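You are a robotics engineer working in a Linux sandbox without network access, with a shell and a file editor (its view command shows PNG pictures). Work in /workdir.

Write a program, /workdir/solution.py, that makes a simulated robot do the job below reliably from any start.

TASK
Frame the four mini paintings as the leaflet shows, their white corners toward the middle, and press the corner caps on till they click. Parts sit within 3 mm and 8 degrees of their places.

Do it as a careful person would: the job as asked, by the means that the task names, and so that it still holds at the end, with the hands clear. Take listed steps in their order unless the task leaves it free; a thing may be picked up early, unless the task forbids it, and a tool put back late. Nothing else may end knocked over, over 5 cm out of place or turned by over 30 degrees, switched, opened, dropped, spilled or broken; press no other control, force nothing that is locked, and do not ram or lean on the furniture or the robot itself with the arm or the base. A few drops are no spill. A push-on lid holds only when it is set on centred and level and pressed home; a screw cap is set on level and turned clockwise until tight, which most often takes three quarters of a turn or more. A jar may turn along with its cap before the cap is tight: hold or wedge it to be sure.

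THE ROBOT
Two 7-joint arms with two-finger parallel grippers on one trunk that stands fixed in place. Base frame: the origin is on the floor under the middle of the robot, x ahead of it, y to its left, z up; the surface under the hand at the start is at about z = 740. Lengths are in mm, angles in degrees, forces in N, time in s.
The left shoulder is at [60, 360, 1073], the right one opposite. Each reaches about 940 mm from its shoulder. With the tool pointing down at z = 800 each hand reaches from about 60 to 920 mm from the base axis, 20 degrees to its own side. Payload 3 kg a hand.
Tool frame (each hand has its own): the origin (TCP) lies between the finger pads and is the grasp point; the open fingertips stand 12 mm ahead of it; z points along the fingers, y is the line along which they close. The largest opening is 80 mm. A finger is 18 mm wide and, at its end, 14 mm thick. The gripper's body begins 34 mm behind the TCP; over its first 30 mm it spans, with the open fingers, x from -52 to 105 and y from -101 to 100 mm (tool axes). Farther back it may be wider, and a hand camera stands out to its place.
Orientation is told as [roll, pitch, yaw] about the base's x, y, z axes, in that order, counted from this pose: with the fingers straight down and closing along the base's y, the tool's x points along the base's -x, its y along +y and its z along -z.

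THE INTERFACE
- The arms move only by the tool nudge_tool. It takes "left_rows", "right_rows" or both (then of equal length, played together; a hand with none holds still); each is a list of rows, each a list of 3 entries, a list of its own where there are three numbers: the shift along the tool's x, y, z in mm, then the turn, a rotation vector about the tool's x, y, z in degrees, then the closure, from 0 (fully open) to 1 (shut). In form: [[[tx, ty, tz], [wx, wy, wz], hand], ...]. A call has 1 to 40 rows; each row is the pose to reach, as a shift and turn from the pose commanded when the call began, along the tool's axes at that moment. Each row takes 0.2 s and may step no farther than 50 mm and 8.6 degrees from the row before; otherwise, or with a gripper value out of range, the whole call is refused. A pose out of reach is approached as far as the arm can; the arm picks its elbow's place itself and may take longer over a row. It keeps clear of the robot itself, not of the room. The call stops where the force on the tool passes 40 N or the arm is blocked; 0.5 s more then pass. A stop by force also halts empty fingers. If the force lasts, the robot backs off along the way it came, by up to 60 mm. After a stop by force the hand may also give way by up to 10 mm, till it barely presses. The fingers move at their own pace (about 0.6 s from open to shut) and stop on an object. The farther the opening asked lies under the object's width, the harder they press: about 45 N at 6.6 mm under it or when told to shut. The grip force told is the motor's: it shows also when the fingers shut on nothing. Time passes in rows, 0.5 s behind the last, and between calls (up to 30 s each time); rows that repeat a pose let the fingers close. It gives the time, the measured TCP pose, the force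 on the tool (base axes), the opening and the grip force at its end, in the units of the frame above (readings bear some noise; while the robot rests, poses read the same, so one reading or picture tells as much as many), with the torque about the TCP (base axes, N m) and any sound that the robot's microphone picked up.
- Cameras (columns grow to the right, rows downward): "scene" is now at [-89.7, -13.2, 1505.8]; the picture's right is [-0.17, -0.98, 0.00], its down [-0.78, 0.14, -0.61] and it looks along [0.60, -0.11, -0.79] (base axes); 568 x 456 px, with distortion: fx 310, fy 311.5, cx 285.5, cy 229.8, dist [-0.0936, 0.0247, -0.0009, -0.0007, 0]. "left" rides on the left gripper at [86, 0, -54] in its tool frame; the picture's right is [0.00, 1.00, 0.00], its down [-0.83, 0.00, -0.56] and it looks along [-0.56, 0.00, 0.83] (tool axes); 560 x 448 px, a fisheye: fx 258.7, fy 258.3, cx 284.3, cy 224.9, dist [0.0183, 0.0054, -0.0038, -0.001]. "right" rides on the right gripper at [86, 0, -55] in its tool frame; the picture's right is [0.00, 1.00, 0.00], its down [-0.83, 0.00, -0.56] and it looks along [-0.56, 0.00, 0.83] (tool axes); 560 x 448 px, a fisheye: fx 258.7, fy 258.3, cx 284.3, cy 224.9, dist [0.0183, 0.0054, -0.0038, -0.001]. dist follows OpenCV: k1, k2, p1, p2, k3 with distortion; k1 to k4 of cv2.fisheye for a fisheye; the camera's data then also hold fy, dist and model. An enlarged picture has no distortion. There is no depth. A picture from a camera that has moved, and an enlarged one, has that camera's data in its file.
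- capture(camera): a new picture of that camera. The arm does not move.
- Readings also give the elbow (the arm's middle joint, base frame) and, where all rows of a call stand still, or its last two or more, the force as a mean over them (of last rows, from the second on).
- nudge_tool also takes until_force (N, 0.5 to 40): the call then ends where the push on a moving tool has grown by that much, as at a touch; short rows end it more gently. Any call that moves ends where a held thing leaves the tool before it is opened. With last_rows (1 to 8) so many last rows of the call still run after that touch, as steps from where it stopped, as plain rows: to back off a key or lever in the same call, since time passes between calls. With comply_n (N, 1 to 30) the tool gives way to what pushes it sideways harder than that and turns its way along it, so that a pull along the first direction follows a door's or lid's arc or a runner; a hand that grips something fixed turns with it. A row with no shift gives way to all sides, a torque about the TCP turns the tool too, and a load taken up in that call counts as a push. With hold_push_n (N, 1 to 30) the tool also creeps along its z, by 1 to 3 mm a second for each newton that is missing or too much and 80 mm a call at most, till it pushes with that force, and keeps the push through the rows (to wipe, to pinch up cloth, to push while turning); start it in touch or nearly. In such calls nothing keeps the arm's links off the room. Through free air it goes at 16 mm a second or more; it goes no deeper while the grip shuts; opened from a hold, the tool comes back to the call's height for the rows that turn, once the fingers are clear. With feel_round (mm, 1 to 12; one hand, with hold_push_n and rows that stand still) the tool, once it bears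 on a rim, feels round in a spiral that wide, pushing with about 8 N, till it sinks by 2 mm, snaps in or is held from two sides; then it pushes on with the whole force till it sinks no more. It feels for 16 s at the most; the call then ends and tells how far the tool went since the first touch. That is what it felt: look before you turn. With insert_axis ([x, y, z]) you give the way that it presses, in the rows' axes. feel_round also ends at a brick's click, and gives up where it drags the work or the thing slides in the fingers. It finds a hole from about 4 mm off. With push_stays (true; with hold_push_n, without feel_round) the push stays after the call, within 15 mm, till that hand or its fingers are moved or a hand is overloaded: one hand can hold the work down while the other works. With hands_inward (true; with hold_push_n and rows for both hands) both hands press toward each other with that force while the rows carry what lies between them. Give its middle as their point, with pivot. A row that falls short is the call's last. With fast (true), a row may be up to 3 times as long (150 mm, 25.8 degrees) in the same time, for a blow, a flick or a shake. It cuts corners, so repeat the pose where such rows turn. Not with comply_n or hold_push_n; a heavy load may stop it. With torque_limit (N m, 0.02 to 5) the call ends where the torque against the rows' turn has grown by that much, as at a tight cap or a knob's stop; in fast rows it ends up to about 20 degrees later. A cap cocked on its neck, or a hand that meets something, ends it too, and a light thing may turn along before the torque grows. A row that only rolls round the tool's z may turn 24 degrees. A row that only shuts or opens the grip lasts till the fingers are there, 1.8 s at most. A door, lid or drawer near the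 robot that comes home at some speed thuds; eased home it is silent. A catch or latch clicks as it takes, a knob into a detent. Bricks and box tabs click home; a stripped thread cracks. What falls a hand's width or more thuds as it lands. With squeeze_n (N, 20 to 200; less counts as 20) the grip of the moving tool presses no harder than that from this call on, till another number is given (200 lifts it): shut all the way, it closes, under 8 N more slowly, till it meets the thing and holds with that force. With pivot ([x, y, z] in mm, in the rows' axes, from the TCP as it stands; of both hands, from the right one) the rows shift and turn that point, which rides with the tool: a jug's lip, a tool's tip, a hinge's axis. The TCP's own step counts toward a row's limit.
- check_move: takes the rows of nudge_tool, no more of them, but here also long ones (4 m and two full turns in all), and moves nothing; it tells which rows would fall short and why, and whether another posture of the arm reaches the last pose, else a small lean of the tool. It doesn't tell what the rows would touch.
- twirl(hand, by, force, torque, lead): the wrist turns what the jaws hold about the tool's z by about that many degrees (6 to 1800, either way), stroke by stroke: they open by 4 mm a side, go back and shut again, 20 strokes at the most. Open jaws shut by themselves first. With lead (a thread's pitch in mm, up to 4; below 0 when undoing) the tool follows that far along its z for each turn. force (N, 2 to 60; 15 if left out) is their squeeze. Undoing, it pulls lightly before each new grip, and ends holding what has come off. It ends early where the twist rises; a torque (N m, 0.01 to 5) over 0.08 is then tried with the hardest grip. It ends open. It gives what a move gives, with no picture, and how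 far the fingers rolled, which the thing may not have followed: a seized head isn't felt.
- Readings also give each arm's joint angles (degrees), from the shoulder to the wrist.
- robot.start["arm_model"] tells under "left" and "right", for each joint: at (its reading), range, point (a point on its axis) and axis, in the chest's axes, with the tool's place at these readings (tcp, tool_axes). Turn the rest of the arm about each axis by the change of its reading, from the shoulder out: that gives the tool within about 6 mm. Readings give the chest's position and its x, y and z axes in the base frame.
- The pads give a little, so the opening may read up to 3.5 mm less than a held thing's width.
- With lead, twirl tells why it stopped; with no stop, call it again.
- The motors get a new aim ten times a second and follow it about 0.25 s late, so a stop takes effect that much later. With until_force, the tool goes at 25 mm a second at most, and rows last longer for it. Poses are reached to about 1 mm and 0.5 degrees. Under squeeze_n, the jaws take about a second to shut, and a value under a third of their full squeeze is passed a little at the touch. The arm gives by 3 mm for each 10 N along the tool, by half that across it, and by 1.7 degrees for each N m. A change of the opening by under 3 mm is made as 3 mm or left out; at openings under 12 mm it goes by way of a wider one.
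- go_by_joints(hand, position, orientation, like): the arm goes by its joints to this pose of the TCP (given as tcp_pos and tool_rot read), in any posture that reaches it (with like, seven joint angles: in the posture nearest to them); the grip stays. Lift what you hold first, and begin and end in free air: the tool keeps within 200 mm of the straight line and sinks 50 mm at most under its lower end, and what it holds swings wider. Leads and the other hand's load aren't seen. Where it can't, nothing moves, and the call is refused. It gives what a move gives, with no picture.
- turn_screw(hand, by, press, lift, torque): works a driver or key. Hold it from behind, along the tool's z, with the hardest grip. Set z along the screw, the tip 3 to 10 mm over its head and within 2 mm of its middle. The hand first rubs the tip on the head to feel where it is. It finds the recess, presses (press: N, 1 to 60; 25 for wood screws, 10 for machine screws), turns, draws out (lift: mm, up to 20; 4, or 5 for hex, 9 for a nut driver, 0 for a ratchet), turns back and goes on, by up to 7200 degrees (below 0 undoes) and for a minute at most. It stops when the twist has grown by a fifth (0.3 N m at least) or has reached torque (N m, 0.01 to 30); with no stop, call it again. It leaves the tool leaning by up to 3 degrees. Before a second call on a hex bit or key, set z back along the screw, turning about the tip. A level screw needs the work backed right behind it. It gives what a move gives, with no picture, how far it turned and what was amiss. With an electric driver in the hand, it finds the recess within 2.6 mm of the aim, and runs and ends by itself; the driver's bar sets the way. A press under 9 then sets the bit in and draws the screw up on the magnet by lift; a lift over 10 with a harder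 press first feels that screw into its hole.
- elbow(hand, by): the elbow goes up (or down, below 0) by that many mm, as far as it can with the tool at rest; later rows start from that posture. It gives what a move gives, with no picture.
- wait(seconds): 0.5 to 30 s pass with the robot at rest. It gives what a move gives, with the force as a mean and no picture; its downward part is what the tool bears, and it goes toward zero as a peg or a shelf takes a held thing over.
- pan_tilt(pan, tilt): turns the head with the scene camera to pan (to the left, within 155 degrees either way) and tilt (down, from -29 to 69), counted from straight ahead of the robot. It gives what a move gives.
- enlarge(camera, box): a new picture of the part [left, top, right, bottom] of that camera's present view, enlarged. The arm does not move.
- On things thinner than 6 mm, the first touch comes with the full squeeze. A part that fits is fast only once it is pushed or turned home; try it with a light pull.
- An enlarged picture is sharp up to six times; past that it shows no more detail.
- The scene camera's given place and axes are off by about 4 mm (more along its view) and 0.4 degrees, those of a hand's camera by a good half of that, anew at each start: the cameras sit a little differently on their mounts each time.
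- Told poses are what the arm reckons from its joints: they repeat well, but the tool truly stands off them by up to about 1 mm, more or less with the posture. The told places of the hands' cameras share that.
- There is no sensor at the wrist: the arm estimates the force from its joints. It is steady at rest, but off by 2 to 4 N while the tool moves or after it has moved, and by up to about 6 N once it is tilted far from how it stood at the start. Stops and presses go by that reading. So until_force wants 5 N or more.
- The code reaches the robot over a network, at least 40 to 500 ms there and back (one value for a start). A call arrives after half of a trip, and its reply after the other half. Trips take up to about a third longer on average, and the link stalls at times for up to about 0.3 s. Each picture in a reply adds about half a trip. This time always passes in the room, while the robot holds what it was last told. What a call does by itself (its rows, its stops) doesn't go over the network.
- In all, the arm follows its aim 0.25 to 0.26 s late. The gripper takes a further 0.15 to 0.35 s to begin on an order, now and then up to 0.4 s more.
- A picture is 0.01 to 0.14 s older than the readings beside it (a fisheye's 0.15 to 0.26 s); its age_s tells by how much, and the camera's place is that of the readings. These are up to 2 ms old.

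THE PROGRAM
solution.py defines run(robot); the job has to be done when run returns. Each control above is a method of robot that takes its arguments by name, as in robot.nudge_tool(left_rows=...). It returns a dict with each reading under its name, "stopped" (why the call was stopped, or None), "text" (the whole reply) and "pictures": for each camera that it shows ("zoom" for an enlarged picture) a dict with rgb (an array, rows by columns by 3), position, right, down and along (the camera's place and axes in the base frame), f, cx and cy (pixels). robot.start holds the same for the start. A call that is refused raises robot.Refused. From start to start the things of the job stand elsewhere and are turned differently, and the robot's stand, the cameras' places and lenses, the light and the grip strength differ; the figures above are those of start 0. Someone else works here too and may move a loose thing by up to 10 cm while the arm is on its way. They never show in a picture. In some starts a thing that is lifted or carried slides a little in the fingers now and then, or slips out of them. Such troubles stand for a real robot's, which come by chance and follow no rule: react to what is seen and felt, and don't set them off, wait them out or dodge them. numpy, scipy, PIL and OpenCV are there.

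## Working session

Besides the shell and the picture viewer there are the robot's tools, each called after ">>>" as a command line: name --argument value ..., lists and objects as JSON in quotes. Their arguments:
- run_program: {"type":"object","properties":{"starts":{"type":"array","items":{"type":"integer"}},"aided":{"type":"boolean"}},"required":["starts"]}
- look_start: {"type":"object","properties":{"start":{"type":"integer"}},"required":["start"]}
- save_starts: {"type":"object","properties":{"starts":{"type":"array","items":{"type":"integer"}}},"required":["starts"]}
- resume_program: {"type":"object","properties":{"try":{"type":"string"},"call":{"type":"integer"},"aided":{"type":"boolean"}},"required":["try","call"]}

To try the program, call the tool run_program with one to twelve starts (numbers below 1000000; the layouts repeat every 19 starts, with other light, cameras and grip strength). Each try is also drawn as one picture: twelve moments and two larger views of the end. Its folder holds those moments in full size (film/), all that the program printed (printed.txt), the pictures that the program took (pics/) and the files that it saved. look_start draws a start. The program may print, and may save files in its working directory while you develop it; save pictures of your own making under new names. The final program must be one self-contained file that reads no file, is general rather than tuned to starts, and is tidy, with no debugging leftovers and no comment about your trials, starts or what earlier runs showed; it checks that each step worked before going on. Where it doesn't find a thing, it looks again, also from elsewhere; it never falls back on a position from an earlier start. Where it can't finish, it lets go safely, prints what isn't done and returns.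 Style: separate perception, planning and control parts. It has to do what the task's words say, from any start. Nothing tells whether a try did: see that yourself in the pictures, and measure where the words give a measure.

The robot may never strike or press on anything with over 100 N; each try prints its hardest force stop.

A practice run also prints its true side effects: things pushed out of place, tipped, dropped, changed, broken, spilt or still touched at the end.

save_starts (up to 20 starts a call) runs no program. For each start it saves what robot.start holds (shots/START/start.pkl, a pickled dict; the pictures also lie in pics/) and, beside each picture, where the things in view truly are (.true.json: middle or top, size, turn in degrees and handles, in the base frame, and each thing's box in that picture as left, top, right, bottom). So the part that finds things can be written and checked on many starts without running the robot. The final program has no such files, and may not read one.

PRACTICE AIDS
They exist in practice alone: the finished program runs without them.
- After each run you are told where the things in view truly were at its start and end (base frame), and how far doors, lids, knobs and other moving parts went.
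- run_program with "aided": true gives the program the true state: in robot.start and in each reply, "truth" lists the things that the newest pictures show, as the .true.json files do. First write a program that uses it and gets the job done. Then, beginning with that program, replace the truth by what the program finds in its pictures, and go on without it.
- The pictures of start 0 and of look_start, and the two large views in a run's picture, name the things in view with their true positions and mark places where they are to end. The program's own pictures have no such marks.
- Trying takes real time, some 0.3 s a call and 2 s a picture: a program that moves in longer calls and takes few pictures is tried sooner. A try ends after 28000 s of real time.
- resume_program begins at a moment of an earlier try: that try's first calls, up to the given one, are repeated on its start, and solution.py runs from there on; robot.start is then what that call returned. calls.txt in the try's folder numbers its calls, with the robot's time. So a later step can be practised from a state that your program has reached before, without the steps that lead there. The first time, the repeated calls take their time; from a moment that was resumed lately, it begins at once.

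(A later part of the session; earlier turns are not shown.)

```bash
cd /workdir && cat all_truth.txt | head -330; ls runs/003_start0
```

```text
START 0 [537.6, 196.9, 1096.4] [0.0, 0.0, 0.0] [475.2, -240.6, 1074.7] [0.0, 0.0, 0.1] [-10.0, 52.5] [-0.0, -0.0, 1072.9]
    blue mini painting [496.0, -461.0, 757.0] [70.0, 50.0, 16.0] 179.0 24 [740.0, 775.0] {}
    corner cap [329.0, -193.0, 765.0] [15.0, 15.0, 14.0] 81.0 0 [758.0, 771.0] {}
    corner cap [330.0, -61.0, 765.0] [15.0, 15.0, 14.0] -80.0 0 [758.0, 771.0] {}
    corner cap [457.0, 287.0, 747.0] [15.0, 15.0, 14.0] -4.0 88 [737.0, 758.0] {}
    corner cap [653.0, -149.0, 747.0] [15.0, 15.0, 14.0] -91.0 88 [738.0, 757.0] {}
    gold mini painting [515.0, 110.0, 766.0] [70.0, 50.0, 16.0] -90.0 0 [758.0, 774.0] {}
    long rail [485.0, 190.0, 770.0] [226.0, 18.0, 24.0] 0.0 0 [758.0, 782.0] {}
    long rail [485.0, 245.0, 770.0] [226.0, 18.0, 24.0] 0.0 0 [758.0, 782.0] {}
    pink mini painting [600.0, 110.0, 766.0] [70.0, 50.0, 16.0] 90.0 0 [758.0, 774.0] {}
    short rail [485.0, -405.0, 770.0] [186.0, 18.0, 24.0] 0.0 0 [758.0, 782.0] {}
    short rail [485.0, -350.0, 770.0] [186.0, 18.0, 24.0] 0.0 0 [758.0, 782.0] {}
    spacer block [342.0, -362.0, 768.0] [52.0, 32.0, 20.0] -161.0 0 [758.0, 778.0] {}
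    spacer block [356.0, -295.0, 768.0] [52.0, 32.0, 20.0] -42.0 0 [758.0, 778.0] {}
    spacer block [375.0, 83.0, 768.0] [52.0, 32.0, 20.0] 149.0 0 [758.0, 778.0] {}
    spacer block [438.0, 110.0, 768.0] [52.0, 32.0, 20.0] -87.0 0 [758.0, 778.0] {}
    teal mini painting [607.0, -267.0, 766.0] [70.0, 50.0, 16.0] -24.0 0 [758.0, 774.0] {}
START 1 [422.7, 369.0, 1004.4] [0.0, 0.0, 0.0] [480.1, -69.5, 996.9] [0.0, 0.0, 0.0] [12.6, 54.8] [-0.1, -0.1, 1073.0]
    blue mini painting [600.0, -120.0, 766.0] [70.0, 50.0, 16.0] -90.0 0 [758.0, 774.0] {}
    corner cap [326.0, -33.0, 765.0] [15.0, 15.0, 14.0] -64.0 0 [758.0, 771.0] {}
    corner cap [327.0, -220.0, 765.0] [15.0, 15.0, 14.0] -108.0 0 [758.0, 771.0] {}
    corner cap [335.0, 335.0, 765.0] [15.0, 15.0, 14.0] 90.0 0 [758.0, 771.0] {}
    corner cap [374.0, -59.0, 765.0] [15.0, 15.0, 14.0] -125.0 0 [758.0, 771.0] {}
    gold mini painting [515.0, 260.0, 766.0] [70.0, 50.0, 16.0] -90.0 0 [758.0, 774.0] {}
    long rail [393.0, 440.0, 768.0] [226.0, 18.0, 24.0] -33.0 14 [740.0, 796.0] {}
    long rail [485.0, 340.0, 770.0] [226.0, 18.0, 24.0] 0.0 0 [758.0, 782.0] {}
    pink mini painting [600.0, 260.0, 766.0] [70.0, 50.0, 16.0] 90.0 0 [758.0, 774.0] {}
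    short rail [485.0, -200.0, 770.0] [186.0, 18.0, 24.0] 0.0 0 [758.0, 782.0] {}
    short rail [509.0, -321.0, 749.0] [186.0, 18.0, 24.0] -11.0 90 [740.0, 758.0] {}
    spacer block [333.0, 269.0, 768.0] [52.0, 32.0, 20.0] -92.0 0 [758.0, 778.0] {}
    spacer block [370.0, -120.0, 768.0] [52.0, 32.0, 20.0] -85.0 0 [758.0, 778.0] {}
    spacer block [438.0, -120.0, 768.0] [52.0, 32.0, 20.0] -94.0 0 [758.0, 778.0] {}
    spacer block [562.0, 420.0, 768.0] [52.0, 32.0, 20.0] 76.0 0 [758.0, 778.0] {}
    teal mini painting [515.0, -120.0, 766.0] [70.0, 50.0, 16.0] 90.0 0 [758.0, 774.0] {}
START 2 [520.0, 155.5, 1096.6] [0.0, 0.0, 0.1] [547.3, -319.7, 1057.2] [0.0, 0.0, 0.1] [-5.7, 61.6] [-0.0, 0.0, 1073.1]
    blue mini painting [550.0, -170.0, 766.0] [70.0, 50.0, 16.0] -90.0 0 [758.0, 774.0] {}
    corner cap [254.0, -28.0, 747.0] [15.0, 15.0, 14.0] -9.0 180 [740.0, 753.0] {}
    corner cap [318.0, -149.0, 765.0] [15.0, 15.0, 14.0] 26.0 0 [758.0, 771.0] {}
    corner cap [336.0, -48.0, 765.0] [15.0, 15.0, 14.0] 178.0 0 [758.0, 771.0] {}
    corner cap [412.0, 248.0, 765.0] [15.0, 15.0, 14.0] -57.0 0 [758.0, 771.0] {}
    gold mini painting [472.0, 202.0, 766.0] [70.0, 50.0, 16.0] 77.0 0 [758.0, 774.0] {}
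    long rail [435.0, 290.0, 770.0] [226.0, 18.0, 24.0] 0.0 0 [758.0, 782.0] {}
    long rail [564.0, 346.0, 770.0] [226.0, 18.0, 24.0] 175.0 0 [758.0, 782.0] {}
    pink mini painting [550.0, 210.0, 766.0] [70.0, 50.0, 16.0] 90.0 0 [758.0, 774.0] {}
    short rail [400.0, -243.0, 770.0] [186.0, 18.0, 24.0] -8.0 0 [758.0, 782.0] {}
    short rail [481.0, -355.0, 765.0] [186.0, 18.0, 24.0] 157.0 21 [737.0, 793.0] {}
    spacer block [264.0, 162.0, 763.0] [52.0, 32.0, 20.0] 115.0 33 [740.0, 786.0] {}
    spacer block [309.0, 46.0, 768.0] [52.0, 32.0, 20.0] 37.0 0 [758.0, 778.0] {}
    spacer block [324.0, -324.0, 768.0] [52.0, 32.0, 20.0] 91.0 0 [758.0, 778.0] {}
    spacer block [576.0, -247.0, 768.0] [52.0, 32.0, 20.0] 39.0 0 [758.0, 778.0] {}
    teal mini painting [419.0, -156.0, 766.0] [70.0, 50.0, 16.0] 143.0 0 [758.0, 774.0] {}
START 3 [479.7, 73.0, 1038.0] [0.0, 0.0, 0.1] [505.0, -442.2, 1093.0] [-0.1, -0.1, 0.1] [-8.8, 54.1] [0.1, 0.0, 1073.1]
    blue mini painting [600.0, -270.0, 766.0] [70.0, 50.0, 16.0] -90.0 0 [758.0, 774.0] {}
    corner cap [305.0, -316.0, 747.0] [15.0, 15.0, 14.0] 65.0 180 [740.0, 753.0] {}
    corner cap [426.0, -216.0, 765.0] [15.0, 15.0, 14.0] -170.0 0 [758.0, 771.0] {}
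    corner cap [641.0, -159.0, 765.0] [15.0, 15.0, 14.0] 149.0 0 [758.0, 771.0] {}
    corner cap [688.0, -8.0, 747.0] [15.0, 15.0, 14.0] -78.0 88 [737.0, 758.0] {}
    gold mini painting [485.0, 107.0, 766.0] [70.0, 50.0, 16.0] 93.0 0 [758.0, 774.0] {}
    long rail [406.0, 301.0, 752.0] [226.0, 18.0, 24.0] 174.0 0 [740.0, 764.0] {}
    long rail [485.0, 190.0, 770.0] [226.0, 18.0, 24.0] 0.0 0 [758.0, 782.0] {}
    pink mini painting [612.0, 107.0, 766.0] [70.0, 50.0, 16.0] -143.0 0 [758.0, 774.0] {}
    short rail [390.0, -421.0, 770.0] [186.0, 18.0, 24.0] 13.0 0 [758.0, 782.0] {}
    short rail [588.0, -348.0, 770.0] [186.0, 18.0, 24.0] 174.0 0 [758.0, 782.0] {}
    spacer block [317.0, 129.0, 764.0] [52.0, 32.0, 20.0] -60.0 35 [740.0, 789.0] {}
    spacer block [342.0, 48.0, 768.0] [52.0, 32.0, 20.0] -153.0 0 [758.0, 778.0] {}
    spacer block [385.0, -344.0, 768.0] [52.0, 32.0, 20.0] -170.0 0 [758.0, 778.0] {}
    spacer block [588.0, -430.0, 768.0] [52.0, 32.0, 20.0] -173.0 0 [758.0, 778.0] {}
    teal mini painting [498.0, -257.0, 766.0] [70.0, 50.0, 16.0] 150.0 0 [758.0, 774.0] {}
START 4 [620.2, 242.1, 1046.3] [0.0, 0.0, 0.0] [472.1, -274.4, 1005.6] [0.0, 0.0, 0.0] [-12.0, 65.1] [-0.1, 0.2, 1073.1]
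    blue mini painting [550.0, -220.0, 766.0] [70.0, 50.0, 16.0] -90.0 0 [758.0, 774.0] {}
    corner cap [295.0, 102.0, 765.0] [15.0, 15.0, 14.0] 147.0 0 [758.0, 771.0] {}
    corner cap [306.0, 28.0, 765.0] [15.0, 15.0, 14.0] -143.0 0 [758.0, 771.0] {}
    corner cap [312.0, -140.0, 765.0] [15.0, 15.0, 14.0] -109.0 0 [758.0, 771.0] {}
    corner cap [614.0, -138.0, 747.0] [15.0, 15.0, 14.0] 153.0 180 [740.0, 753.0] {}
    gold mini painting [460.0, 139.0, 766.0] [70.0, 50.0, 16.0] 93.0 0 [758.0, 774.0] {}
    long rail [435.0, 240.0, 770.0] [226.0, 18.0, 24.0] 0.0 0 [758.0, 782.0] {}
    long rail [494.0, 282.0, 770.0] [226.0, 18.0, 24.0] 4.0 0 [758.0, 782.0] {}
    pink mini painting [550.0, 160.0, 766.0] [70.0, 50.0, 16.0] 90.0 0 [758.0, 774.0] {}
    short rail [374.0, -366.0, 770.0] [186.0, 18.0, 24.0] 168.0 0 [758.0, 782.0] {}
    short rail [435.0, -300.0, 770.0] [186.0, 18.0, 24.0] 0.0 0 [758.0, 782.0] {}
    spacer block [287.0, 157.0, 768.0] [52.0, 32.0, 20.0] -7.0 0 [758.0, 778.0] {}
    spacer block [290.0, -213.0, 768.0] [52.0, 32.0, 20.0] 52.0 0 [758.0, 778.0] {}
    spacer block [366.0, -247.0, 768.0] [52.0, 32.0, 20.0] -112.0 0 [758.0, 778.0] {}
    spacer block [382.0, 178.0, 768.0] [52.0, 32.0, 20.0] -51.0 0 [758.0, 778.0] {}
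    teal mini painting [459.0, -237.0, 766.0] [70.0, 50.0, 16.0] -87.0 0 [758.0, 774.0] {}
START 5 [521.5, 289.9, 1025.7] [0.0, 0.1, 0.1] [585.7, -166.4, 1054.9] [0.0, 0.1, 0.0] [3.6, 49.5] [-0.0, 0.0, 1073.1]
    blue mini painting [719.0, -123.0, 766.0] [70.0, 50.0, 16.0] 4.0 0 [758.0, 774.0] {}
    corner cap [416.0, -62.0, 747.0] [15.0, 15.0, 14.0] -23.0 0 [740.0, 753.0] {}
    corner cap [441.0, -97.0, 765.0] [15.0, 15.0, 14.0] 52.0 0 [758.0, 771.0] {}
    corner cap [475.0, 145.0, 765.0] [15.0, 15.0, 14.0] 100.0 0 [758.0, 771.0] {}
    corner cap [741.0, 158.0, 765.0] [15.0, 15.0, 14.0] 75.0 0 [758.0, 771.0] {}
    gold mini painting [615.0, 260.0, 766.0] [70.0, 50.0, 16.0] -90.0 0 [758.0, 774.0] {}
    long rail [583.0, 444.0, 766.0] [226.0, 18.0, 24.0] 21.0 17 [740.0, 793.0] {}
    long rail [585.0, 340.0, 770.0] [226.0, 18.0, 24.0] 0.0 0 [758.0, 782.0] {}
    pink mini painting [711.0, 266.0, 766.0] [70.0, 50.0, 16.0] -105.0 0 [758.0, 774.0] {}
    short rail [585.0, -200.0, 770.0] [186.0, 18.0, 24.0] 0.0 0 [758.0, 782.0] {}
    short rail [683.0, -322.0, 749.0] [186.0, 18.0, 24.0] -176.0 90 [740.0, 758.0] {}
    spacer block [427.0, 291.0, 768.0] [52.0, 32.0, 20.0] 32.0 0 [758.0, 778.0] {}
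    spacer block [449.0, -184.0, 768.0] [52.0, 32.0, 20.0] 172.0 0 [758.0, 778.0] {}
    spacer block [550.0, 249.0, 768.0] [52.0, 32.0, 20.0] 5.0 0 [758.0, 778.0] {}
    spacer block [717.0, -221.0, 768.0] [52.0, 32.0, 20.0] -119.0 0 [758.0, 778.0] {}
    teal mini painting [526.0, -307.0, 761.0] [70.0, 50.0, 16.0] 54.0 18 [740.0, 782.0] {}
START 6 [489.7, 211.7, 1037.7] [0.0, 0.1, 0.0] [535.7, -160.8, 1032.4] [0.0, 0.0, 0.1] [-9.1, 46.5] [-0.2, 0.0, 1073.0]
    blue mini painting [808.0, -277.0, 766.0] [70.0, 50.0, 16.0] 104.0 0 [758.0, 774.0] {}
    corner cap [514.0, 64.0, 747.0] [15.0, 15.0, 14.0] 148.0 0 [740.0, 753.0] {}
    corner cap [518.0, -55.0, 747.0] [15.0, 15.0, 14.0] -89.0 90 [739.0, 756.0] {}
    corner cap [539.0, 239.0, 765.0] [15.0, 15.0, 14.0] 176.0 0 [758.0, 771.0] {}
    corner cap [563.0, 86.0, 765.0] [15.0, 15.0, 14.0] 155.0 0 [758.0, 771.0] {}
    gold mini painting [715.0, 160.0, 766.0] [70.0, 50.0, 16.0] -90.0 0 [758.0, 774.0] {}
    long rail [685.0, 240.0, 770.0] [226.0, 18.0, 24.0] 0.0 0 [758.0, 782.0] {}
    long rail [685.0, 295.0, 770.0] [226.0, 18.0, 24.0] 0.0 0 [758.0, 782.0] {}
    pink mini painting [800.0, 160.0, 766.0] [70.0, 50.0, 16.0] 90.0 0 [758.0, 774.0] {}
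    short rail [602.0, -287.0, 770.0] [186.0, 18.0, 24.0] -4.0 0 [758.0, 782.0] {}
    short rail [614.0, -407.0, 766.0] [186.0, 18.0, 24.0] -44.0 14 [737.0, 795.0] {}
    spacer block [545.0, -112.0, 768.0] [52.0, 32.0, 20.0] -49.0 0 [758.0, 778.0] {}
    spacer block [549.0, -200.0, 768.0] [52.0, 32.0, 20.0] -90.0 0 [758.0, 778.0] {}
    spacer block [631.0, 141.0, 768.0] [52.0, 32.0, 20.0] 154.0 0 [758.0, 778.0] {}
    spacer block [753.0, -373.0, 768.0] [52.0, 32.0, 20.0] -85.0 0 [758.0, 778.0] {}
    teal mini painting [715.0, -220.0, 766.0] [70.0, 50.0, 16.0] 90.0 0 [758.0, 774.0] {}
START 7 [650.6, 244.3, 994.4] [0.0, 0.0, 0.0] [506.1, -192.4, 1046.3] [0.0, 0.0, 0.0] [-4.1, 53.1] [0.1, -0.2, 1073.1]
    blue mini painting [618.0, -164.0, 766.0] [70.0, 50.0, 16.0] -94.0 0 [758.0, 774.0] {}
    corner cap [314.0, -223.0, 747.0] [15.0, 15.0, 14.0] 92.0 88 [737.0, 758.0] {}
    corner cap [359.0, 251.0, 765.0] [15.0, 15.0, 14.0] -69.0 0 [758.0, 771.0] {}
    corner cap [386.0, -9.0, 765.0] [15.0, 15.0, 14.0] 95.0 0 [758.0, 771.0] {}
    corner cap [417.0, -122.0, 765.0] [15.0, 15.0, 14.0] 167.0 0 [758.0, 771.0] {}
    gold mini painting [350.0, 113.0, 766.0] [70.0, 50.0, 16.0] -166.0 0 [758.0, 774.0] {}
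    long rail [469.0, 378.0, 770.0] [226.0, 18.0, 24.0] -174.0 0 [758.0, 782.0] {}
    long rail [485.0, 290.0, 770.0] [226.0, 18.0, 24.0] 0.0 0 [758.0, 782.0] {}
    pink mini painting [634.0, 231.0, 766.0] [70.0, 50.0, 16.0] -83.0 0 [758.0, 774.0] {}
    short rail [422.0, -365.0, 749.0] [186.0, 18.0, 24.0] 10.0 90 [740.0, 758.0] {}
    short rail [457.0, -239.0, 770.0] [186.0, 18.0, 24.0] 179.0 0 [758.0, 782.0] {}
    spacer block [370.0, -170.0, 768.0] [52.0, 32.0, 20.0] -85.0 0 [758.0, 778.0] {}
    spacer block [438.0, 210.0, 768.0] [52.0, 32.0, 20.0] -87.0 0 [758.0, 778.0] {}
    spacer block [552.0, 242.0, 768.0] [52.0, 32.0, 20.0] -1.0 0 [758.0, 778.0] {}
    spacer block [561.0, -314.0, 768.0] [52.0, 32.0, 20.0] 11.0 0 [758.0, 778.0] {}
    teal mini painting [515.0, -170.0, 766.0] [70.0, 50.0, 16.0] 90.0 0 [758.0, 774.0] {}
START 8 [503.5, 210.5, 1026.0] [0.0, 0.1, 0.0] [557.1, -239.9, 1005.1] [0.1, 0.0, 0.0] [6.9, 55.0] [-0.1, -0.1, 1073.0]
    blue mini painting [550.0, -120.0, 766.0] [70.0, 50.0, 16.0] -90.0 0 [758.0, 774.0] {}
    corner cap [290.0, -207.0, 765.0] [15.0, 15.0, 14.0] 77.0 0 [758.0, 771.0] {}
    corner cap [307.0, 190.0, 765.0] [15.0, 15.0, 14.0] 16.0 0 [758.0, 771.0] {}
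    corner cap [319.0, 86.0, 765.0] [15.0, 15.0, 14.0] -9.0 0 [758.0, 771.0] {}
    corner cap [603.0, 171.0, 747.0] [15.0, 15.0, 14.0] 88.0 87 [737.0, 758.0] {}
    gold mini painting [465.0, 260.0, 766.0] [70.0, 50.0, 16.0] -90.0 0 [758.0, 774.0] {}
    long rail [435.0, 340.0, 770.0] [226.0, 18.0, 24.0] 0.0 0 [758.0, 782.0] {}
    long rail [509.0, 447.0, 767.0] [226.0, 18.0, 24.0] -40.0 11 [740.0, 794.0] {}
    pink mini painting [557.0, 244.0, 766.0] [70.0, 50.0, 16.0] 89.0 0 [758.0, 774.0] {}
    short rail [418.0, -306.0, 749.0] [186.0, 18.0, 24.0] -178.0 90 [740.0, 758.0] {}
    short rail [440.0, -225.0, 770.0] [186.0, 18.0, 24.0] -164.0 0 [758.0, 782.0] {}
    spacer block [280.0, 257.0, 768.0] [52.0, 32.0, 20.0] 117.0 0 [758.0, 778.0] {}
    spacer block [320.0, -120.0, 768.0] [52.0, 32.0, 20.0] -85.0 0 [758.0, 778.0] {}
    spacer block [360.0, 277.0, 768.0] [52.0, 32.0, 20.0] 104.0 0 [758.0, 778.0] {}
    spacer block [388.0, -120.0, 768.0] [52.0, 32.0, 20.0] -94.0 0 [758.0, 778.0] {}
    teal mini painting [465.0, -120.0, 766.0] [70.0, 50.0, 16.0] 90.0 0 [758.0, 774.0] {}
START 9 [568.9, 269.6, 1086.5] [0.0, 0.0, 0.1] [652.6, -164.1, 1095.2] [-0.1, 0.0, 0.1] [4.4, 65.7] [0.0, 0.0, 1073.0]
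    blue mini painting [550.0, -120.0, 766.0] [70.0, 50.0, 16.0] -90.0 0 [758.0, 774.0] {}
    corner cap [311.0, 188.0, 765.0] [15.0, 15.0, 14.0] -83.0 0 [758.0, 771.0] {}
    corner cap [330.0, 280.0, 765.0] [15.0, 15.0, 14.0] 4.0 0 [758.0, 771.0] {}
    corner cap [332.0, 45.0, 765.0] [15.0, 15.0, 14.0] 139.0 0 [758.0, 771.0] {}
    corner cap [607.0, 125.0, 747.0] [15.0, 15.0, 14.0] -100.0 0 [740.0, 753.0] {}
    gold mini painting [445.0, 245.0, 766.0] [70.0, 50.0, 16.0] -93.0 0 [758.0, 774.0] {}
    long rail [435.0, 340.0, 770.0] [226.0, 18.0, 24.0] 0.0 0 [758.0, 782.0] {}
    long rail [435.0, 395.0, 770.0] [226.0, 18.0, 24.0] 0.0 0 [758.0, 782.0] {}
    pink mini painting [557.0, 275.0, 766.0] [70.0, 50.0, 16.0] -134.0 0 [758.0, 774.0] {}
    short rail [435.0, -255.0, 770.0] [186.0, 18.0, 24.0] 0.0 0 [758.0, 782.0] {}
    short rail [435.0, -200.0, 770.0] [186.0, 18.0, 24.0] 0.0 0 [758.0, 782.0] {}
    spacer block [267.0, 303.0, 765.0] [52.0, 32.0, 20.0] -50.0 33 [740.0, 789.0] {}
    spacer block [293.0, -27.0, 768.0] [52.0, 32.0, 20.0] 15.0 0 [758.0, 778.0] {}
    spacer block [294.0, -205.0, 768.0] [52.0, 32.0, 20.0] -167.0 0 [758.0, 778.0] {}
    spacer block [382.0, -313.0, 757.0] [52.0, 32.0, 20.0] -11.0 35 [740.0, 775.0] {}
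    teal mini painting [465.0, -120.0, 766.0] [70.0, 50.0, 16.0] 90.0 0 [758.0, 774.0] {}
START 10 [480.2, 68.8, 1020.0] [0.0, 0.0, 0.0] [435.8, -286.7, 1048.9] [0.0, 0.0, 0.0] [-5.1, 53.1] [-0.1, 0.1, 1072.9]
    blue mini painting [600.0, -220.0, 766.0] [70.0, 50.0, 16.0] -90.0 0 [758.0, 774.0] {}
    corner cap [317.0, 35.0, 747.0] [15.0, 15.0, 14.0] -88.0 87 [737.0, 758.0] {}
    corner cap [334.0, -24.0, 765.0] [15.0, 15.0, 14.0] 62.0 0 [758.0, 771.0] {}
    corner cap [352.0, -181.0, 765.0] [15.0, 15.0, 14.0] 92.0 0 [758.0, 771.0] {}
    corner cap [374.0, -148.0, 765.0] [15.0, 15.0, 14.0] 157.0 0 [758.0, 771.0] {}
    gold mini painting [463.0, 140.0, 766.0] [70.0, 50.0, 16.0] 67.0 0 [758.0, 774.0] {}
    long rail [485.0, 240.0, 770.0] [226.0, 18.0, 24.0] 0.0 0 [758.0, 782.0] {}
    long rail [500.0, 356.0, 749.0] [226.0, 18.0, 24.0] 176.0 90 [740.0, 758.0] {}
    pink mini painting [627.0, 166.0, 766.0] [70.0, 50.0, 16.0] 69.0 0 [758.0, 774.0] {}
    short rail [485.0, -300.0, 770.0] [186.0, 18.0, 24.0] 0.0 0 [758.0, 782.0] {}
    short rail [574.0, -401.0, 767.0] [186.0, 18.0, 24.0] -41.0 16 [737.0, 798.0] {}
    spacer block [297.0, 233.0, 756.0] [52.0, 32.0, 20.0] 94.0 90 [740.0, 772.0] {}
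    spacer block [340.0, -249.0, 768.0] [52.0, 32.0, 20.0] -73.0 0 [758.0, 778.0] {}
    spacer block [368.0, 133.0, 768.0] [52.0, 32.0, 20.0] -117.0 0 [758.0, 778.0] {}
    spacer block [410.0, -402.0, 762.0] [52.0, 32.0, 20.0] -97.0 30 [740.0, 785.0] {}
    teal mini painting [447.0, -213.0, 766.0] [70.0, 50.0, 16.0] -75.0 0 [758.0, 774.0] {}
START 11 [600.1, 326.5, 1017.2] [-0.1, -0.1, 0.1] [503.1, -112.4, 1071.0] [0.0, 0.0, 0.0] [3.3, 53.4] [-0.1, 0.0, 1073.0]
    blue mini painting [600.0, -120.0, 766.0] [70.0, 50.0, 16.0] -90.0 0 [758.0, 774.0] {}
    corner cap [335.0, 73.0, 765.0] [15.0, 15.0, 14.0] -66.0 0 [758.0, 771.0] {}
    corner cap [348.0, 370.0, 765.0] [15.0, 15.0, 14.0] -89.0 0 [758.0, 771.0] {}
    corner cap [383.0, 113.0, 765.0] [15.0, 15.0, 14.0] 52.0 0 [758.0, 771.0] {}
    corner cap [587.0, -64.0, 765.0] [15.0, 15.0, 14.0] 92.0 0 [758.0, 771.0] {}
    gold mini painting [515.0, 260.0, 766.0] [70.0, 50.0, 16.0] -90.0 0 [758.0, 774.0] {}
    long rail [485.0, 340.0, 770.0] [226.0, 18.0, 24.0] 0.0 0 [758.0, 782.0] {}
    long rail [560.0, 394.0, 770.0] [226.0, 18.0, 24.0] 171.0 0 [758.0, 782.0] {}
    pink mini painting [616.0, 245.0, 766.0] [70.0, 50.0, 16.0] 108.0 0 [758.0, 774.0] {}
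    short rail [476.0, -310.0, 764.0] [186.0, 18.0, 24.0] -153.0 18 [737.0, 791.0] {}
    short rail [485.0, -200.0, 770.0] [186.0, 18.0, 24.0] 0.0 0 [758.0, 782.0] {}
    spacer block [309.0, 173.0, 759.0] [52.0, 32.0, 20.0] 84.0 47 [740.0, 777.0] {}
    spacer block [355.0, -201.0, 768.0] [52.0, 32.0, 20.0] -101.0 0 [758.0, 778.0] {}
    spacer block [408.0, 438.0, 765.0] [52.0, 32.0, 20.0] 134.0 33 [740.0, 789.0] {}
    spacer block [438.0, -120.0, 768.0] [52.0, 32.0, 20.0] -94.0 0 [758.0, 778.0] {}
    teal mini painting [515.0, -120.0, 766.0] [70.0, 50.0, 16.0] 90.0 0 [758.0, 774.0] {}
START 12 [602.7, 169.3, 1098.4] [0.0, 0.1, 0.0] [567.8, -333.0, 1082.3] [0.0, 0.0, 0.0] [8.8, 64.7] [0.1, -0.1, 1072.9]
    blue mini painting [550.0, -220.0, 766.0] [70.0, 50.0, 16.0] -90.0 0 [758.0, 774.0] {}
    corner cap [284.0, 53.0, 765.0] [15.0, 15.0, 14.0] -150.0 0 [758.0, 771.0] {}
    corner cap [316.0, -155.0, 765.0] [15.0, 15.0, 14.0] 135.0 0 [758.0, 771.0] {}
    corner cap [325.0, 59.0, 765.0] [15.0, 15.0, 14.0] 44.0 0 [758.0, 771.0] {}
    floater frame leaflet [760.0, -8.0, 873.0] [420.0, 193.0, 265.0] -95.0 0 [740.0, 1005.0] {}
    gold mini painting [465.0, 160.0, 766.0] [70.0, 50.0, 16.0] -90.0 0 [758.0, 774.0] {}
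    long rail [368.0, 285.0, 770.0] [226.0, 18.0, 24.0] -175.0 0 [758.0, 782.0] {}
    long rail [435.0, 240.0, 770.0] [226.0, 18.0, 24.0] 0.0 0 [758.0, 782.0] {}
    pink mini painting [550.0, 160.0, 766.0] [70.0, 50.0, 16.0] 90.0 0 [758.0, 774.0] {}
    short rail [435.0, -355.0, 770.0] [186.0, 18.0, 24.0] 0.0 0 [758.0, 782.0] {}
    short rail [435.0, -300.0, 770.0] [186.0, 18.0, 24.0] 0.0 0 [758.0, 782.0] {}
    spacer block [266.0, 112.0, 764.0] [52.0, 32.0, 20.0] -2.0 37 [740.0, 788.0] {}
    spacer block [320.0, -220.0, 768.0] [52.0, 32.0, 20.0] -85.0 0 [758.0, 778.0] {}
    spacer block [388.0, -220.0, 768.0] [52.0, 32.0, 20.0] -94.0 0 [758.0, 778.0] {}
    spacer block [388.0, 160.0, 768.0] [52.0, 32.0, 20.0] -87.0 0 [758.0, 778.0] {}
    teal mini painting [465.0, -220.0, 766.0] [70.0, 50.0, 16.0] 90.0 0 [758.0, 774.0] {}
START 13 [465.1, 299.9, 1006.6] [-0.1, 0.0, 0.2] [663.2, -24.7, 1059.1] [0.0, -0.1, 0.0] [4.2, 51.4] [0.0, -0.0, 1073.0]
    blue mini painting [650.0, -70.0, 766.0] [70.0, 50.0, 16.0] -90.0 0 [758.0, 774.0] {}
    corner cap [356.0, 300.0, 747.0] [15.0, 15.0, 14.0] -130.0 180 [740.0, 753.0] {}
    corner cap [389.0, 438.0, 765.0] [15.0, 15.0, 14.0] -101.0 0 [758.0, 771.0] {}
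    corner cap [404.0, 83.0, 765.0] [15.0, 15.0, 14.0] -73.0 0 [758.0, 771.0] {}
    corner cap [437.0, 30.0, 765.0] [15.0, 15.0, 14.0] -86.0 0 [758.0, 771.0] {}
    gold mini painting [565.0, 310.0, 766.0] [70.0, 50.0, 16.0] -90.0 0 [758.0, 774.0] {}
    long rail [472.0, 382.0, 770.0] [226.0, 18.0, 24.0] 2.0 0 [758.0, 782.0] {}
    long rail [535.0, 445.0, 770.0] [226.0, 18.0, 24.0] 0.0 0 [758.0, 782.0] {}
    pink mini painting [640.0, 291.0, 766.0] [70.0, 50.0, 16.0] -90.0 0 [758.0, 774.0] {}
    short rail [535.0, -150.0, 770.0] [186.0, 18.0, 24.0] 0.0 0 [758.0, 782.0] {}
    short rail [538.0, -269.0, 749.0] [186.0, 18.0, 24.0] -5.0 90 [740.0, 758.0] {}
    spacer block [378.0, 135.0, 768.0] [52.0, 32.0, 20.0] -159.0 0 [758.0, 778.0] {}
    spacer block [410.0, -90.0, 768.0] [52.0, 32.0, 20.0] -157.0 0 [758.0, 778.0] {}
    spacer block [488.0, -70.0, 768.0] [52.0, 32.0, 20.0] -94.0 0 [758.0, 778.0] {}
    spacer block [488.0, 310.0, 768.0] [52.0, 32.0, 20.0] -87.0 0 [758.0, 778.0] {}
    teal mini painting [565.0, -70.0, 766.0] [70.0, 50.0, 16.0] 90.0 0 [758.0, 774.0] {}
START 14 [391.1, 377.9, 1060.6] [0.0, 0.1, 0.0] [408.9, -34.2, 1083.6] [0.0, 0.0, 0.0] [6.8, 55.8] [0.1, 0.0, 1072.9]
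    blue mini painting [550.0, -70.0, 766.0] [70.0, 50.0, 16.0] -90.0 0 [758.0, 774.0] {}
    corner cap [255.0, 111.0, 747.0] [15.0, 15.0, 14.0] -10.0 180 [740.0, 753.0] {}
    corner cap [256.0, -79.0, 747.0] [15.0, 15.0, 14.0] -86.0 180 [740.0, 753.0] {}
    corner cap [278.0, 322.0, 765.0] [15.0, 15.0, 14.0] -8.0 0 [758.0, 771.0] {}
    corner cap [614.0, 144.0, 747.0] [15.0, 15.0, 14.0] 67.0 180 [740.0, 753.0] {}
    gold mini painting [465.0, 310.0, 766.0] [70.0, 50.0, 16.0] -90.0 0 [758.0, 774.0] {}
    long rail [435.0, 390.0, 770.0] [226.0, 18.0, 24.0] 0.0 0 [758.0, 782.0] {}
    long rail [435.0, 445.0, 770.0] [226.0, 18.0, 24.0] 0.0 0 [758.0, 782.0] {}
    pink mini painting [550.0, 310.0, 766.0] [70.0, 50.0, 16.0] 90.0 0 [758.0, 774.0] {}
    short rail [435.0, -150.0, 770.0] [186.0, 18.0, 24.0] 0.0 0 [758.0, 782.0] {}
    short rail [510.0, -250.0, 767.0] [186.0, 18.0, 24.0] -146.0 19 [737.0, 798.0] {}
    spacer block [281.0, 253.0, 768.0] [52.0, 32.0, 20.0] 149.0 0 [758.0, 778.0] {}
    spacer block [298.0, -146.0, 768.0] [52.0, 32.0, 20.0] 141.0 0 [758.0, 778.0] {}
    spacer block [373.0, -73.0, 768.0] [52.0, 32.0, 20.0] 91.0 0 [758.0, 778.0] {}
    spacer block [378.0, 314.0, 768.0] [52.0, 32.0, 20.0] 59.0 0 [758.0, 778.0] {}
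    teal mini painting [351.0, -258.0, 760.0] [70.0, 50.0, 16.0] -167.0 22 [740.0, 779.0] {}
START 15 [461.0, 269.2, 1013.0] [0.0, 0.0, 0.1] [571.4, -168.3, 1099.5] [0.0, 0.0, 0.0] [14.1, 53.1] [-0.1, -0.1, 1073.0]
    blue mini painting [587.0, -139.0, 766.0] [70.0, 50.0, 16.0] 79.0 0 [758.0, 774.0] {}
    corner cap [343.0, -11.0, 765.0] [15.0, 15.0, 14.0] -59.0 0 [758.0, 771.0] {}
    corner cap [352.0, 72.0, 765.0] [15.0, 15.0, 14.0] 176.0 0 [758.0, 771.0] {}
    corner cap [373.0, 158.0, 765.0] [15.0, 15.0, 14.0] 48.0 0 [758.0, 771.0] {}
    corner cap [387.0, -29.0, 765.0] [15.0, 15.0, 14.0] 84.0 0 [758.0, 771.0] {}
    gold mini painting [498.0, 300.0, 766.0] [70.0, 50.0, 16.0] -88.0 0 [758.0, 774.0] {}
    long rail [485.0, 390.0, 770.0] [226.0, 18.0, 24.0] 0.0 0 [758.0, 782.0] {}
    long rail [527.0, 487.0, 768.0] [226.0, 18.0, 24.0] -23.0 18 [740.0, 797.0] {}
    pink mini painting [587.0, 286.0, 766.0] [70.0, 50.0, 16.0] 24.0 0 [758.0, 774.0] {}
    short rail [468.0, -238.0, 770.0] [186.0, 18.0, 24.0] 179.0 0 [758.0, 782.0] {}
    short rail [485.0, -205.0, 770.0] [186.0, 18.0, 24.0] 0.0 0 [758.0, 782.0] {}
    spacer block [299.0, 372.0, 756.0] [52.0, 32.0, 20.0] -98.0 90 [740.0, 772.0] {}
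    spacer block [341.0, -106.0, 768.0] [52.0, 32.0, 20.0] -114.0 0 [758.0, 778.0] {}
    spacer block [419.0, 340.0, 768.0] [52.0, 32.0, 20.0] -97.0 0 [758.0, 778.0] {}
    spacer block [436.0, -99.0, 768.0] [52.0, 32.0, 20.0] -109.0 0 [758.0, 778.0] {}
    teal mini painting [515.0, -70.0, 766.0] [70.0, 50.0, 16.0] 90.0 0 [758.0, 774.0] {}
START 16 [553.8, 343.2, 1090.0] [0.0, 0.0, 0.0] [621.8, -166.5, 1022.1] [0.0, 0.0, 0.0] [3.1, 51.5] [-0.2, 0.0, 1073.0]
    blue mini painting [650.0, -170.0, 766.0] [70.0, 50.0, 16.0] -90.0 0 [758.0, 774.0] {}
    corner cap [355.0, 11.0, 747.0] [15.0, 15.0, 14.0] 101.0 180 [740.0, 753.0] {}
    corner cap [365.0, -59.0, 747.0] [15.0, 15.0, 14.0] 143.0 0 [740.0, 753.0] {}
    corner cap [400.0, 274.0, 765.0] [15.0, 15.0, 14.0] 163.0 0 [758.0, 771.0] {}
    corner cap [407.0, -54.0, 765.0] [15.0, 15.0, 14.0] 87.0 0 [758.0, 771.0] {}
    gold mini painting [565.0, 210.0, 766.0] [70.0, 50.0, 16.0] -90.0 0 [758.0, 774.0] {}
    long rail [535.0, 290.0, 770.0] [226.0, 18.0, 24.0] 0.0 0 [758.0, 782.0] {}
    long rail [552.0, 364.0, 770.0] [226.0, 18.0, 24.0] -158.0 0 [758.0, 782.0] {}
    pink mini painting [650.0, 210.0, 766.0] [70.0, 50.0, 16.0] 90.0 0 [758.0, 774.0] {}
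    short rail [535.0, -250.0, 770.0] [186.0, 18.0, 24.0] 0.0 0 [758.0, 782.0] {}
    short rail [558.0, -372.0, 749.0] [186.0, 18.0, 24.0] 1.0 90 [740.0, 758.0] {}
    spacer block [381.0, 205.0, 768.0] [52.0, 32.0, 20.0] 50.0 0 [758.0, 778.0] {}
    spacer block [420.0, -170.0, 768.0] [52.0, 32.0, 20.0] -85.0 0 [758.0, 778.0] {}
    spacer block [488.0, -170.0, 768.0] [52.0, 32.0, 20.0] -94.0 0 [758.0, 778.0] {}
    spacer block [494.0, 176.0, 768.0] [52.0, 32.0, 20.0] -61.0 0 [758.0, 778.0] {}
    teal mini painting [565.0, -170.0, 766.0] [70.0, 50.0, 16.0] 90.0 0 [758.0, 774.0] {}
START 17 [471.4, 264.4, 1065.8] [0.0, 0.0, 0.0] [570.9, -116.6, 1086.5] [0.0, 0.0, 0.1] [4.9, 54.7] [0.0, 0.1, 1073.1]
    blue mini painting [550.0, -120.0, 766.0] [70.0, 50.0, 16.0] -90.0 0 [758.0, 774.0] {}
    corner cap [281.0, 236.0, 765.0] [15.0, 15.0, 14.0] 57.0 0 [758.0, 771.0] {}
    corner cap [325.0, 203.0, 765.0] [15.0, 15.0, 14.0] -85.0 0 [758.0, 771.0] {}
    corner cap [326.0, -52.0, 765.0] [15.0, 15.0, 14.0] 109.0 0 [758.0, 771.0] {}
    corner cap [605.0, 111.0, 747.0] [15.0, 15.0, 14.0] 95.0 0 [740.0, 753.0] {}
    gold mini painting [465.0, 260.0, 766.0] [70.0, 50.0, 16.0] -90.0 0 [758.0, 774.0] {}
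    long rail [435.0, 340.0, 770.0] [226.0, 18.0, 24.0] 0.0 0 [758.0, 782.0] {}
    long rail [535.0, 397.0, 770.0] [226.0, 18.0, 24.0] -10.0 0 [758.0, 782.0] {}
    pink mini painting [568.0, 271.0, 766.0] [70.0, 50.0, 16.0] -53.0 0 [758.0, 774.0] {}
    short rail [519.0, -203.0, 770.0] [186.0, 18.0, 24.0] -3.0 0 [758.0, 782.0] {}
    short rail [530.0, -271.0, 770.0] [186.0, 18.0, 24.0] -2.0 0 [758.0, 782.0] {}
    spacer block [303.0, -231.0, 768.0] [52.0, 32.0, 20.0] -63.0 0 [758.0, 778.0] {}
    spacer block [307.0, 33.0, 768.0] [52.0, 32.0, 20.0] 5.0 0 [758.0, 778.0] {}
    spacer block [309.0, -122.0, 768.0] [52.0, 32.0, 20.0] -27.0 0 [758.0, 778.0] {}
    spacer block [378.0, 289.0, 768.0] [52.0, 32.0, 20.0] -96.0 0 [758.0, 778.0] {}
    teal mini painting [429.0, -121.0, 766.0] [70.0, 50.0, 16.0] 141.0 0 [758.0, 774.0] {}
START 18 [621.8, 306.4, 1009.2] [0.0, 0.0, 0.0] [547.0, -212.2, 1091.8] [0.0, -0.1, 0.1] [-1.0, 45.4] [0.1, -0.0, 1073.0]
    blue mini painting [800.0, -220.0, 766.0] [70.0, 50.0, 16.0] -90.0 0 [758.0, 774.0] {}
    corner cap [518.0, -108.0, 747.0] [15.0, 15.0, 14.0] 99.0 87 [737.0, 758.0] {}
    corner cap [518.0, -67.0, 747.0] [15.0, 15.0, 14.0] 82.0 87 [737.0, 758.0] {}
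    corner cap [538.0, 195.0, 765.0] [15.0, 15.0, 14.0] 105.0 0 [758.0, 771.0] {}
    corner cap [578.0, 169.0, 765.0] [15.0, 15.0, 14.0] -89.0 0 [758.0, 771.0] {}
    gold mini painting [699.0, 182.0, 766.0] [70.0, 50.0, 16.0] 89.0 0 [758.0, 774.0] {}
    long rail [685.0, 240.0, 770.0] [226.0, 18.0, 24.0] 0.0 0 [758.0, 782.0] {}
    long rail [766.0, 303.0, 770.0] [226.0, 18.0, 24.0] -165.0 0 [758.0, 782.0] {}
    pink mini painting [814.0, 135.0, 766.0] [70.0, 50.0, 16.0] 149.0 0 [758.0, 774.0] {}
    short rail [685.0, -300.0, 770.0] [186.0, 18.0, 24.0] 0.0 0 [758.0, 782.0] {}
    short rail [700.0, -386.0, 770.0] [186.0, 18.0, 24.0] -166.0 0 [758.0, 782.0] {}
    spacer block [515.0, 248.0, 763.0] [52.0, 32.0, 20.0] 111.0 36 [740.0, 786.0] {}
    spacer block [541.0, 100.0, 768.0] [52.0, 32.0, 20.0] 29.0 0 [758.0, 778.0] {}
    spacer block [548.0, -240.0, 768.0] [52.0, 32.0, 20.0] 61.0 0 [758.0, 778.0] {}
    spacer block [623.0, -203.0, 768.0] [52.0, 32.0, 20.0] -81.0 0 [758.0, 778.0] {}
    teal mini painting [715.0, -220.0, 766.0] [70.0, 50.0, 16.0] 90.0 0 [758.0, 774.0] {}
calls.txt
cap_0.pkl
cap_0.png
cap_held_z.pkl
cap_held_z.png
cap_under.pkl
cap_under.png
film
film.png
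gold_0.pkl
gold_0.png
gold_held.pkl
gold_held.png
gold_held_z.pkl
gold_held_z.png
gold_under.pkl
gold_under.png
hand_a.pkl
hand_a.png
hand_b.pkl
hand_b.png
hand_c.pkl
hand_c.png
hand_d.pkl
hand_d.png
hand_e.pkl
hand_e.png
log.txt
pics
printed.txt
r_full.pkl
r_full.png
rail_0.pkl
rail_0.png
rail_end.pkl
rail_end.png
rail_end2.pkl
rail_end2.png
rail_held.pkl
rail_held.png
rail_under.pkl
rail_under.png
rail_under2.pkl
rail_under2.png
solution.py
sp_0.pkl
sp_0.png
sp_held_z.pkl
sp_held_z.png
sp_under.pkl
sp_under.png
```

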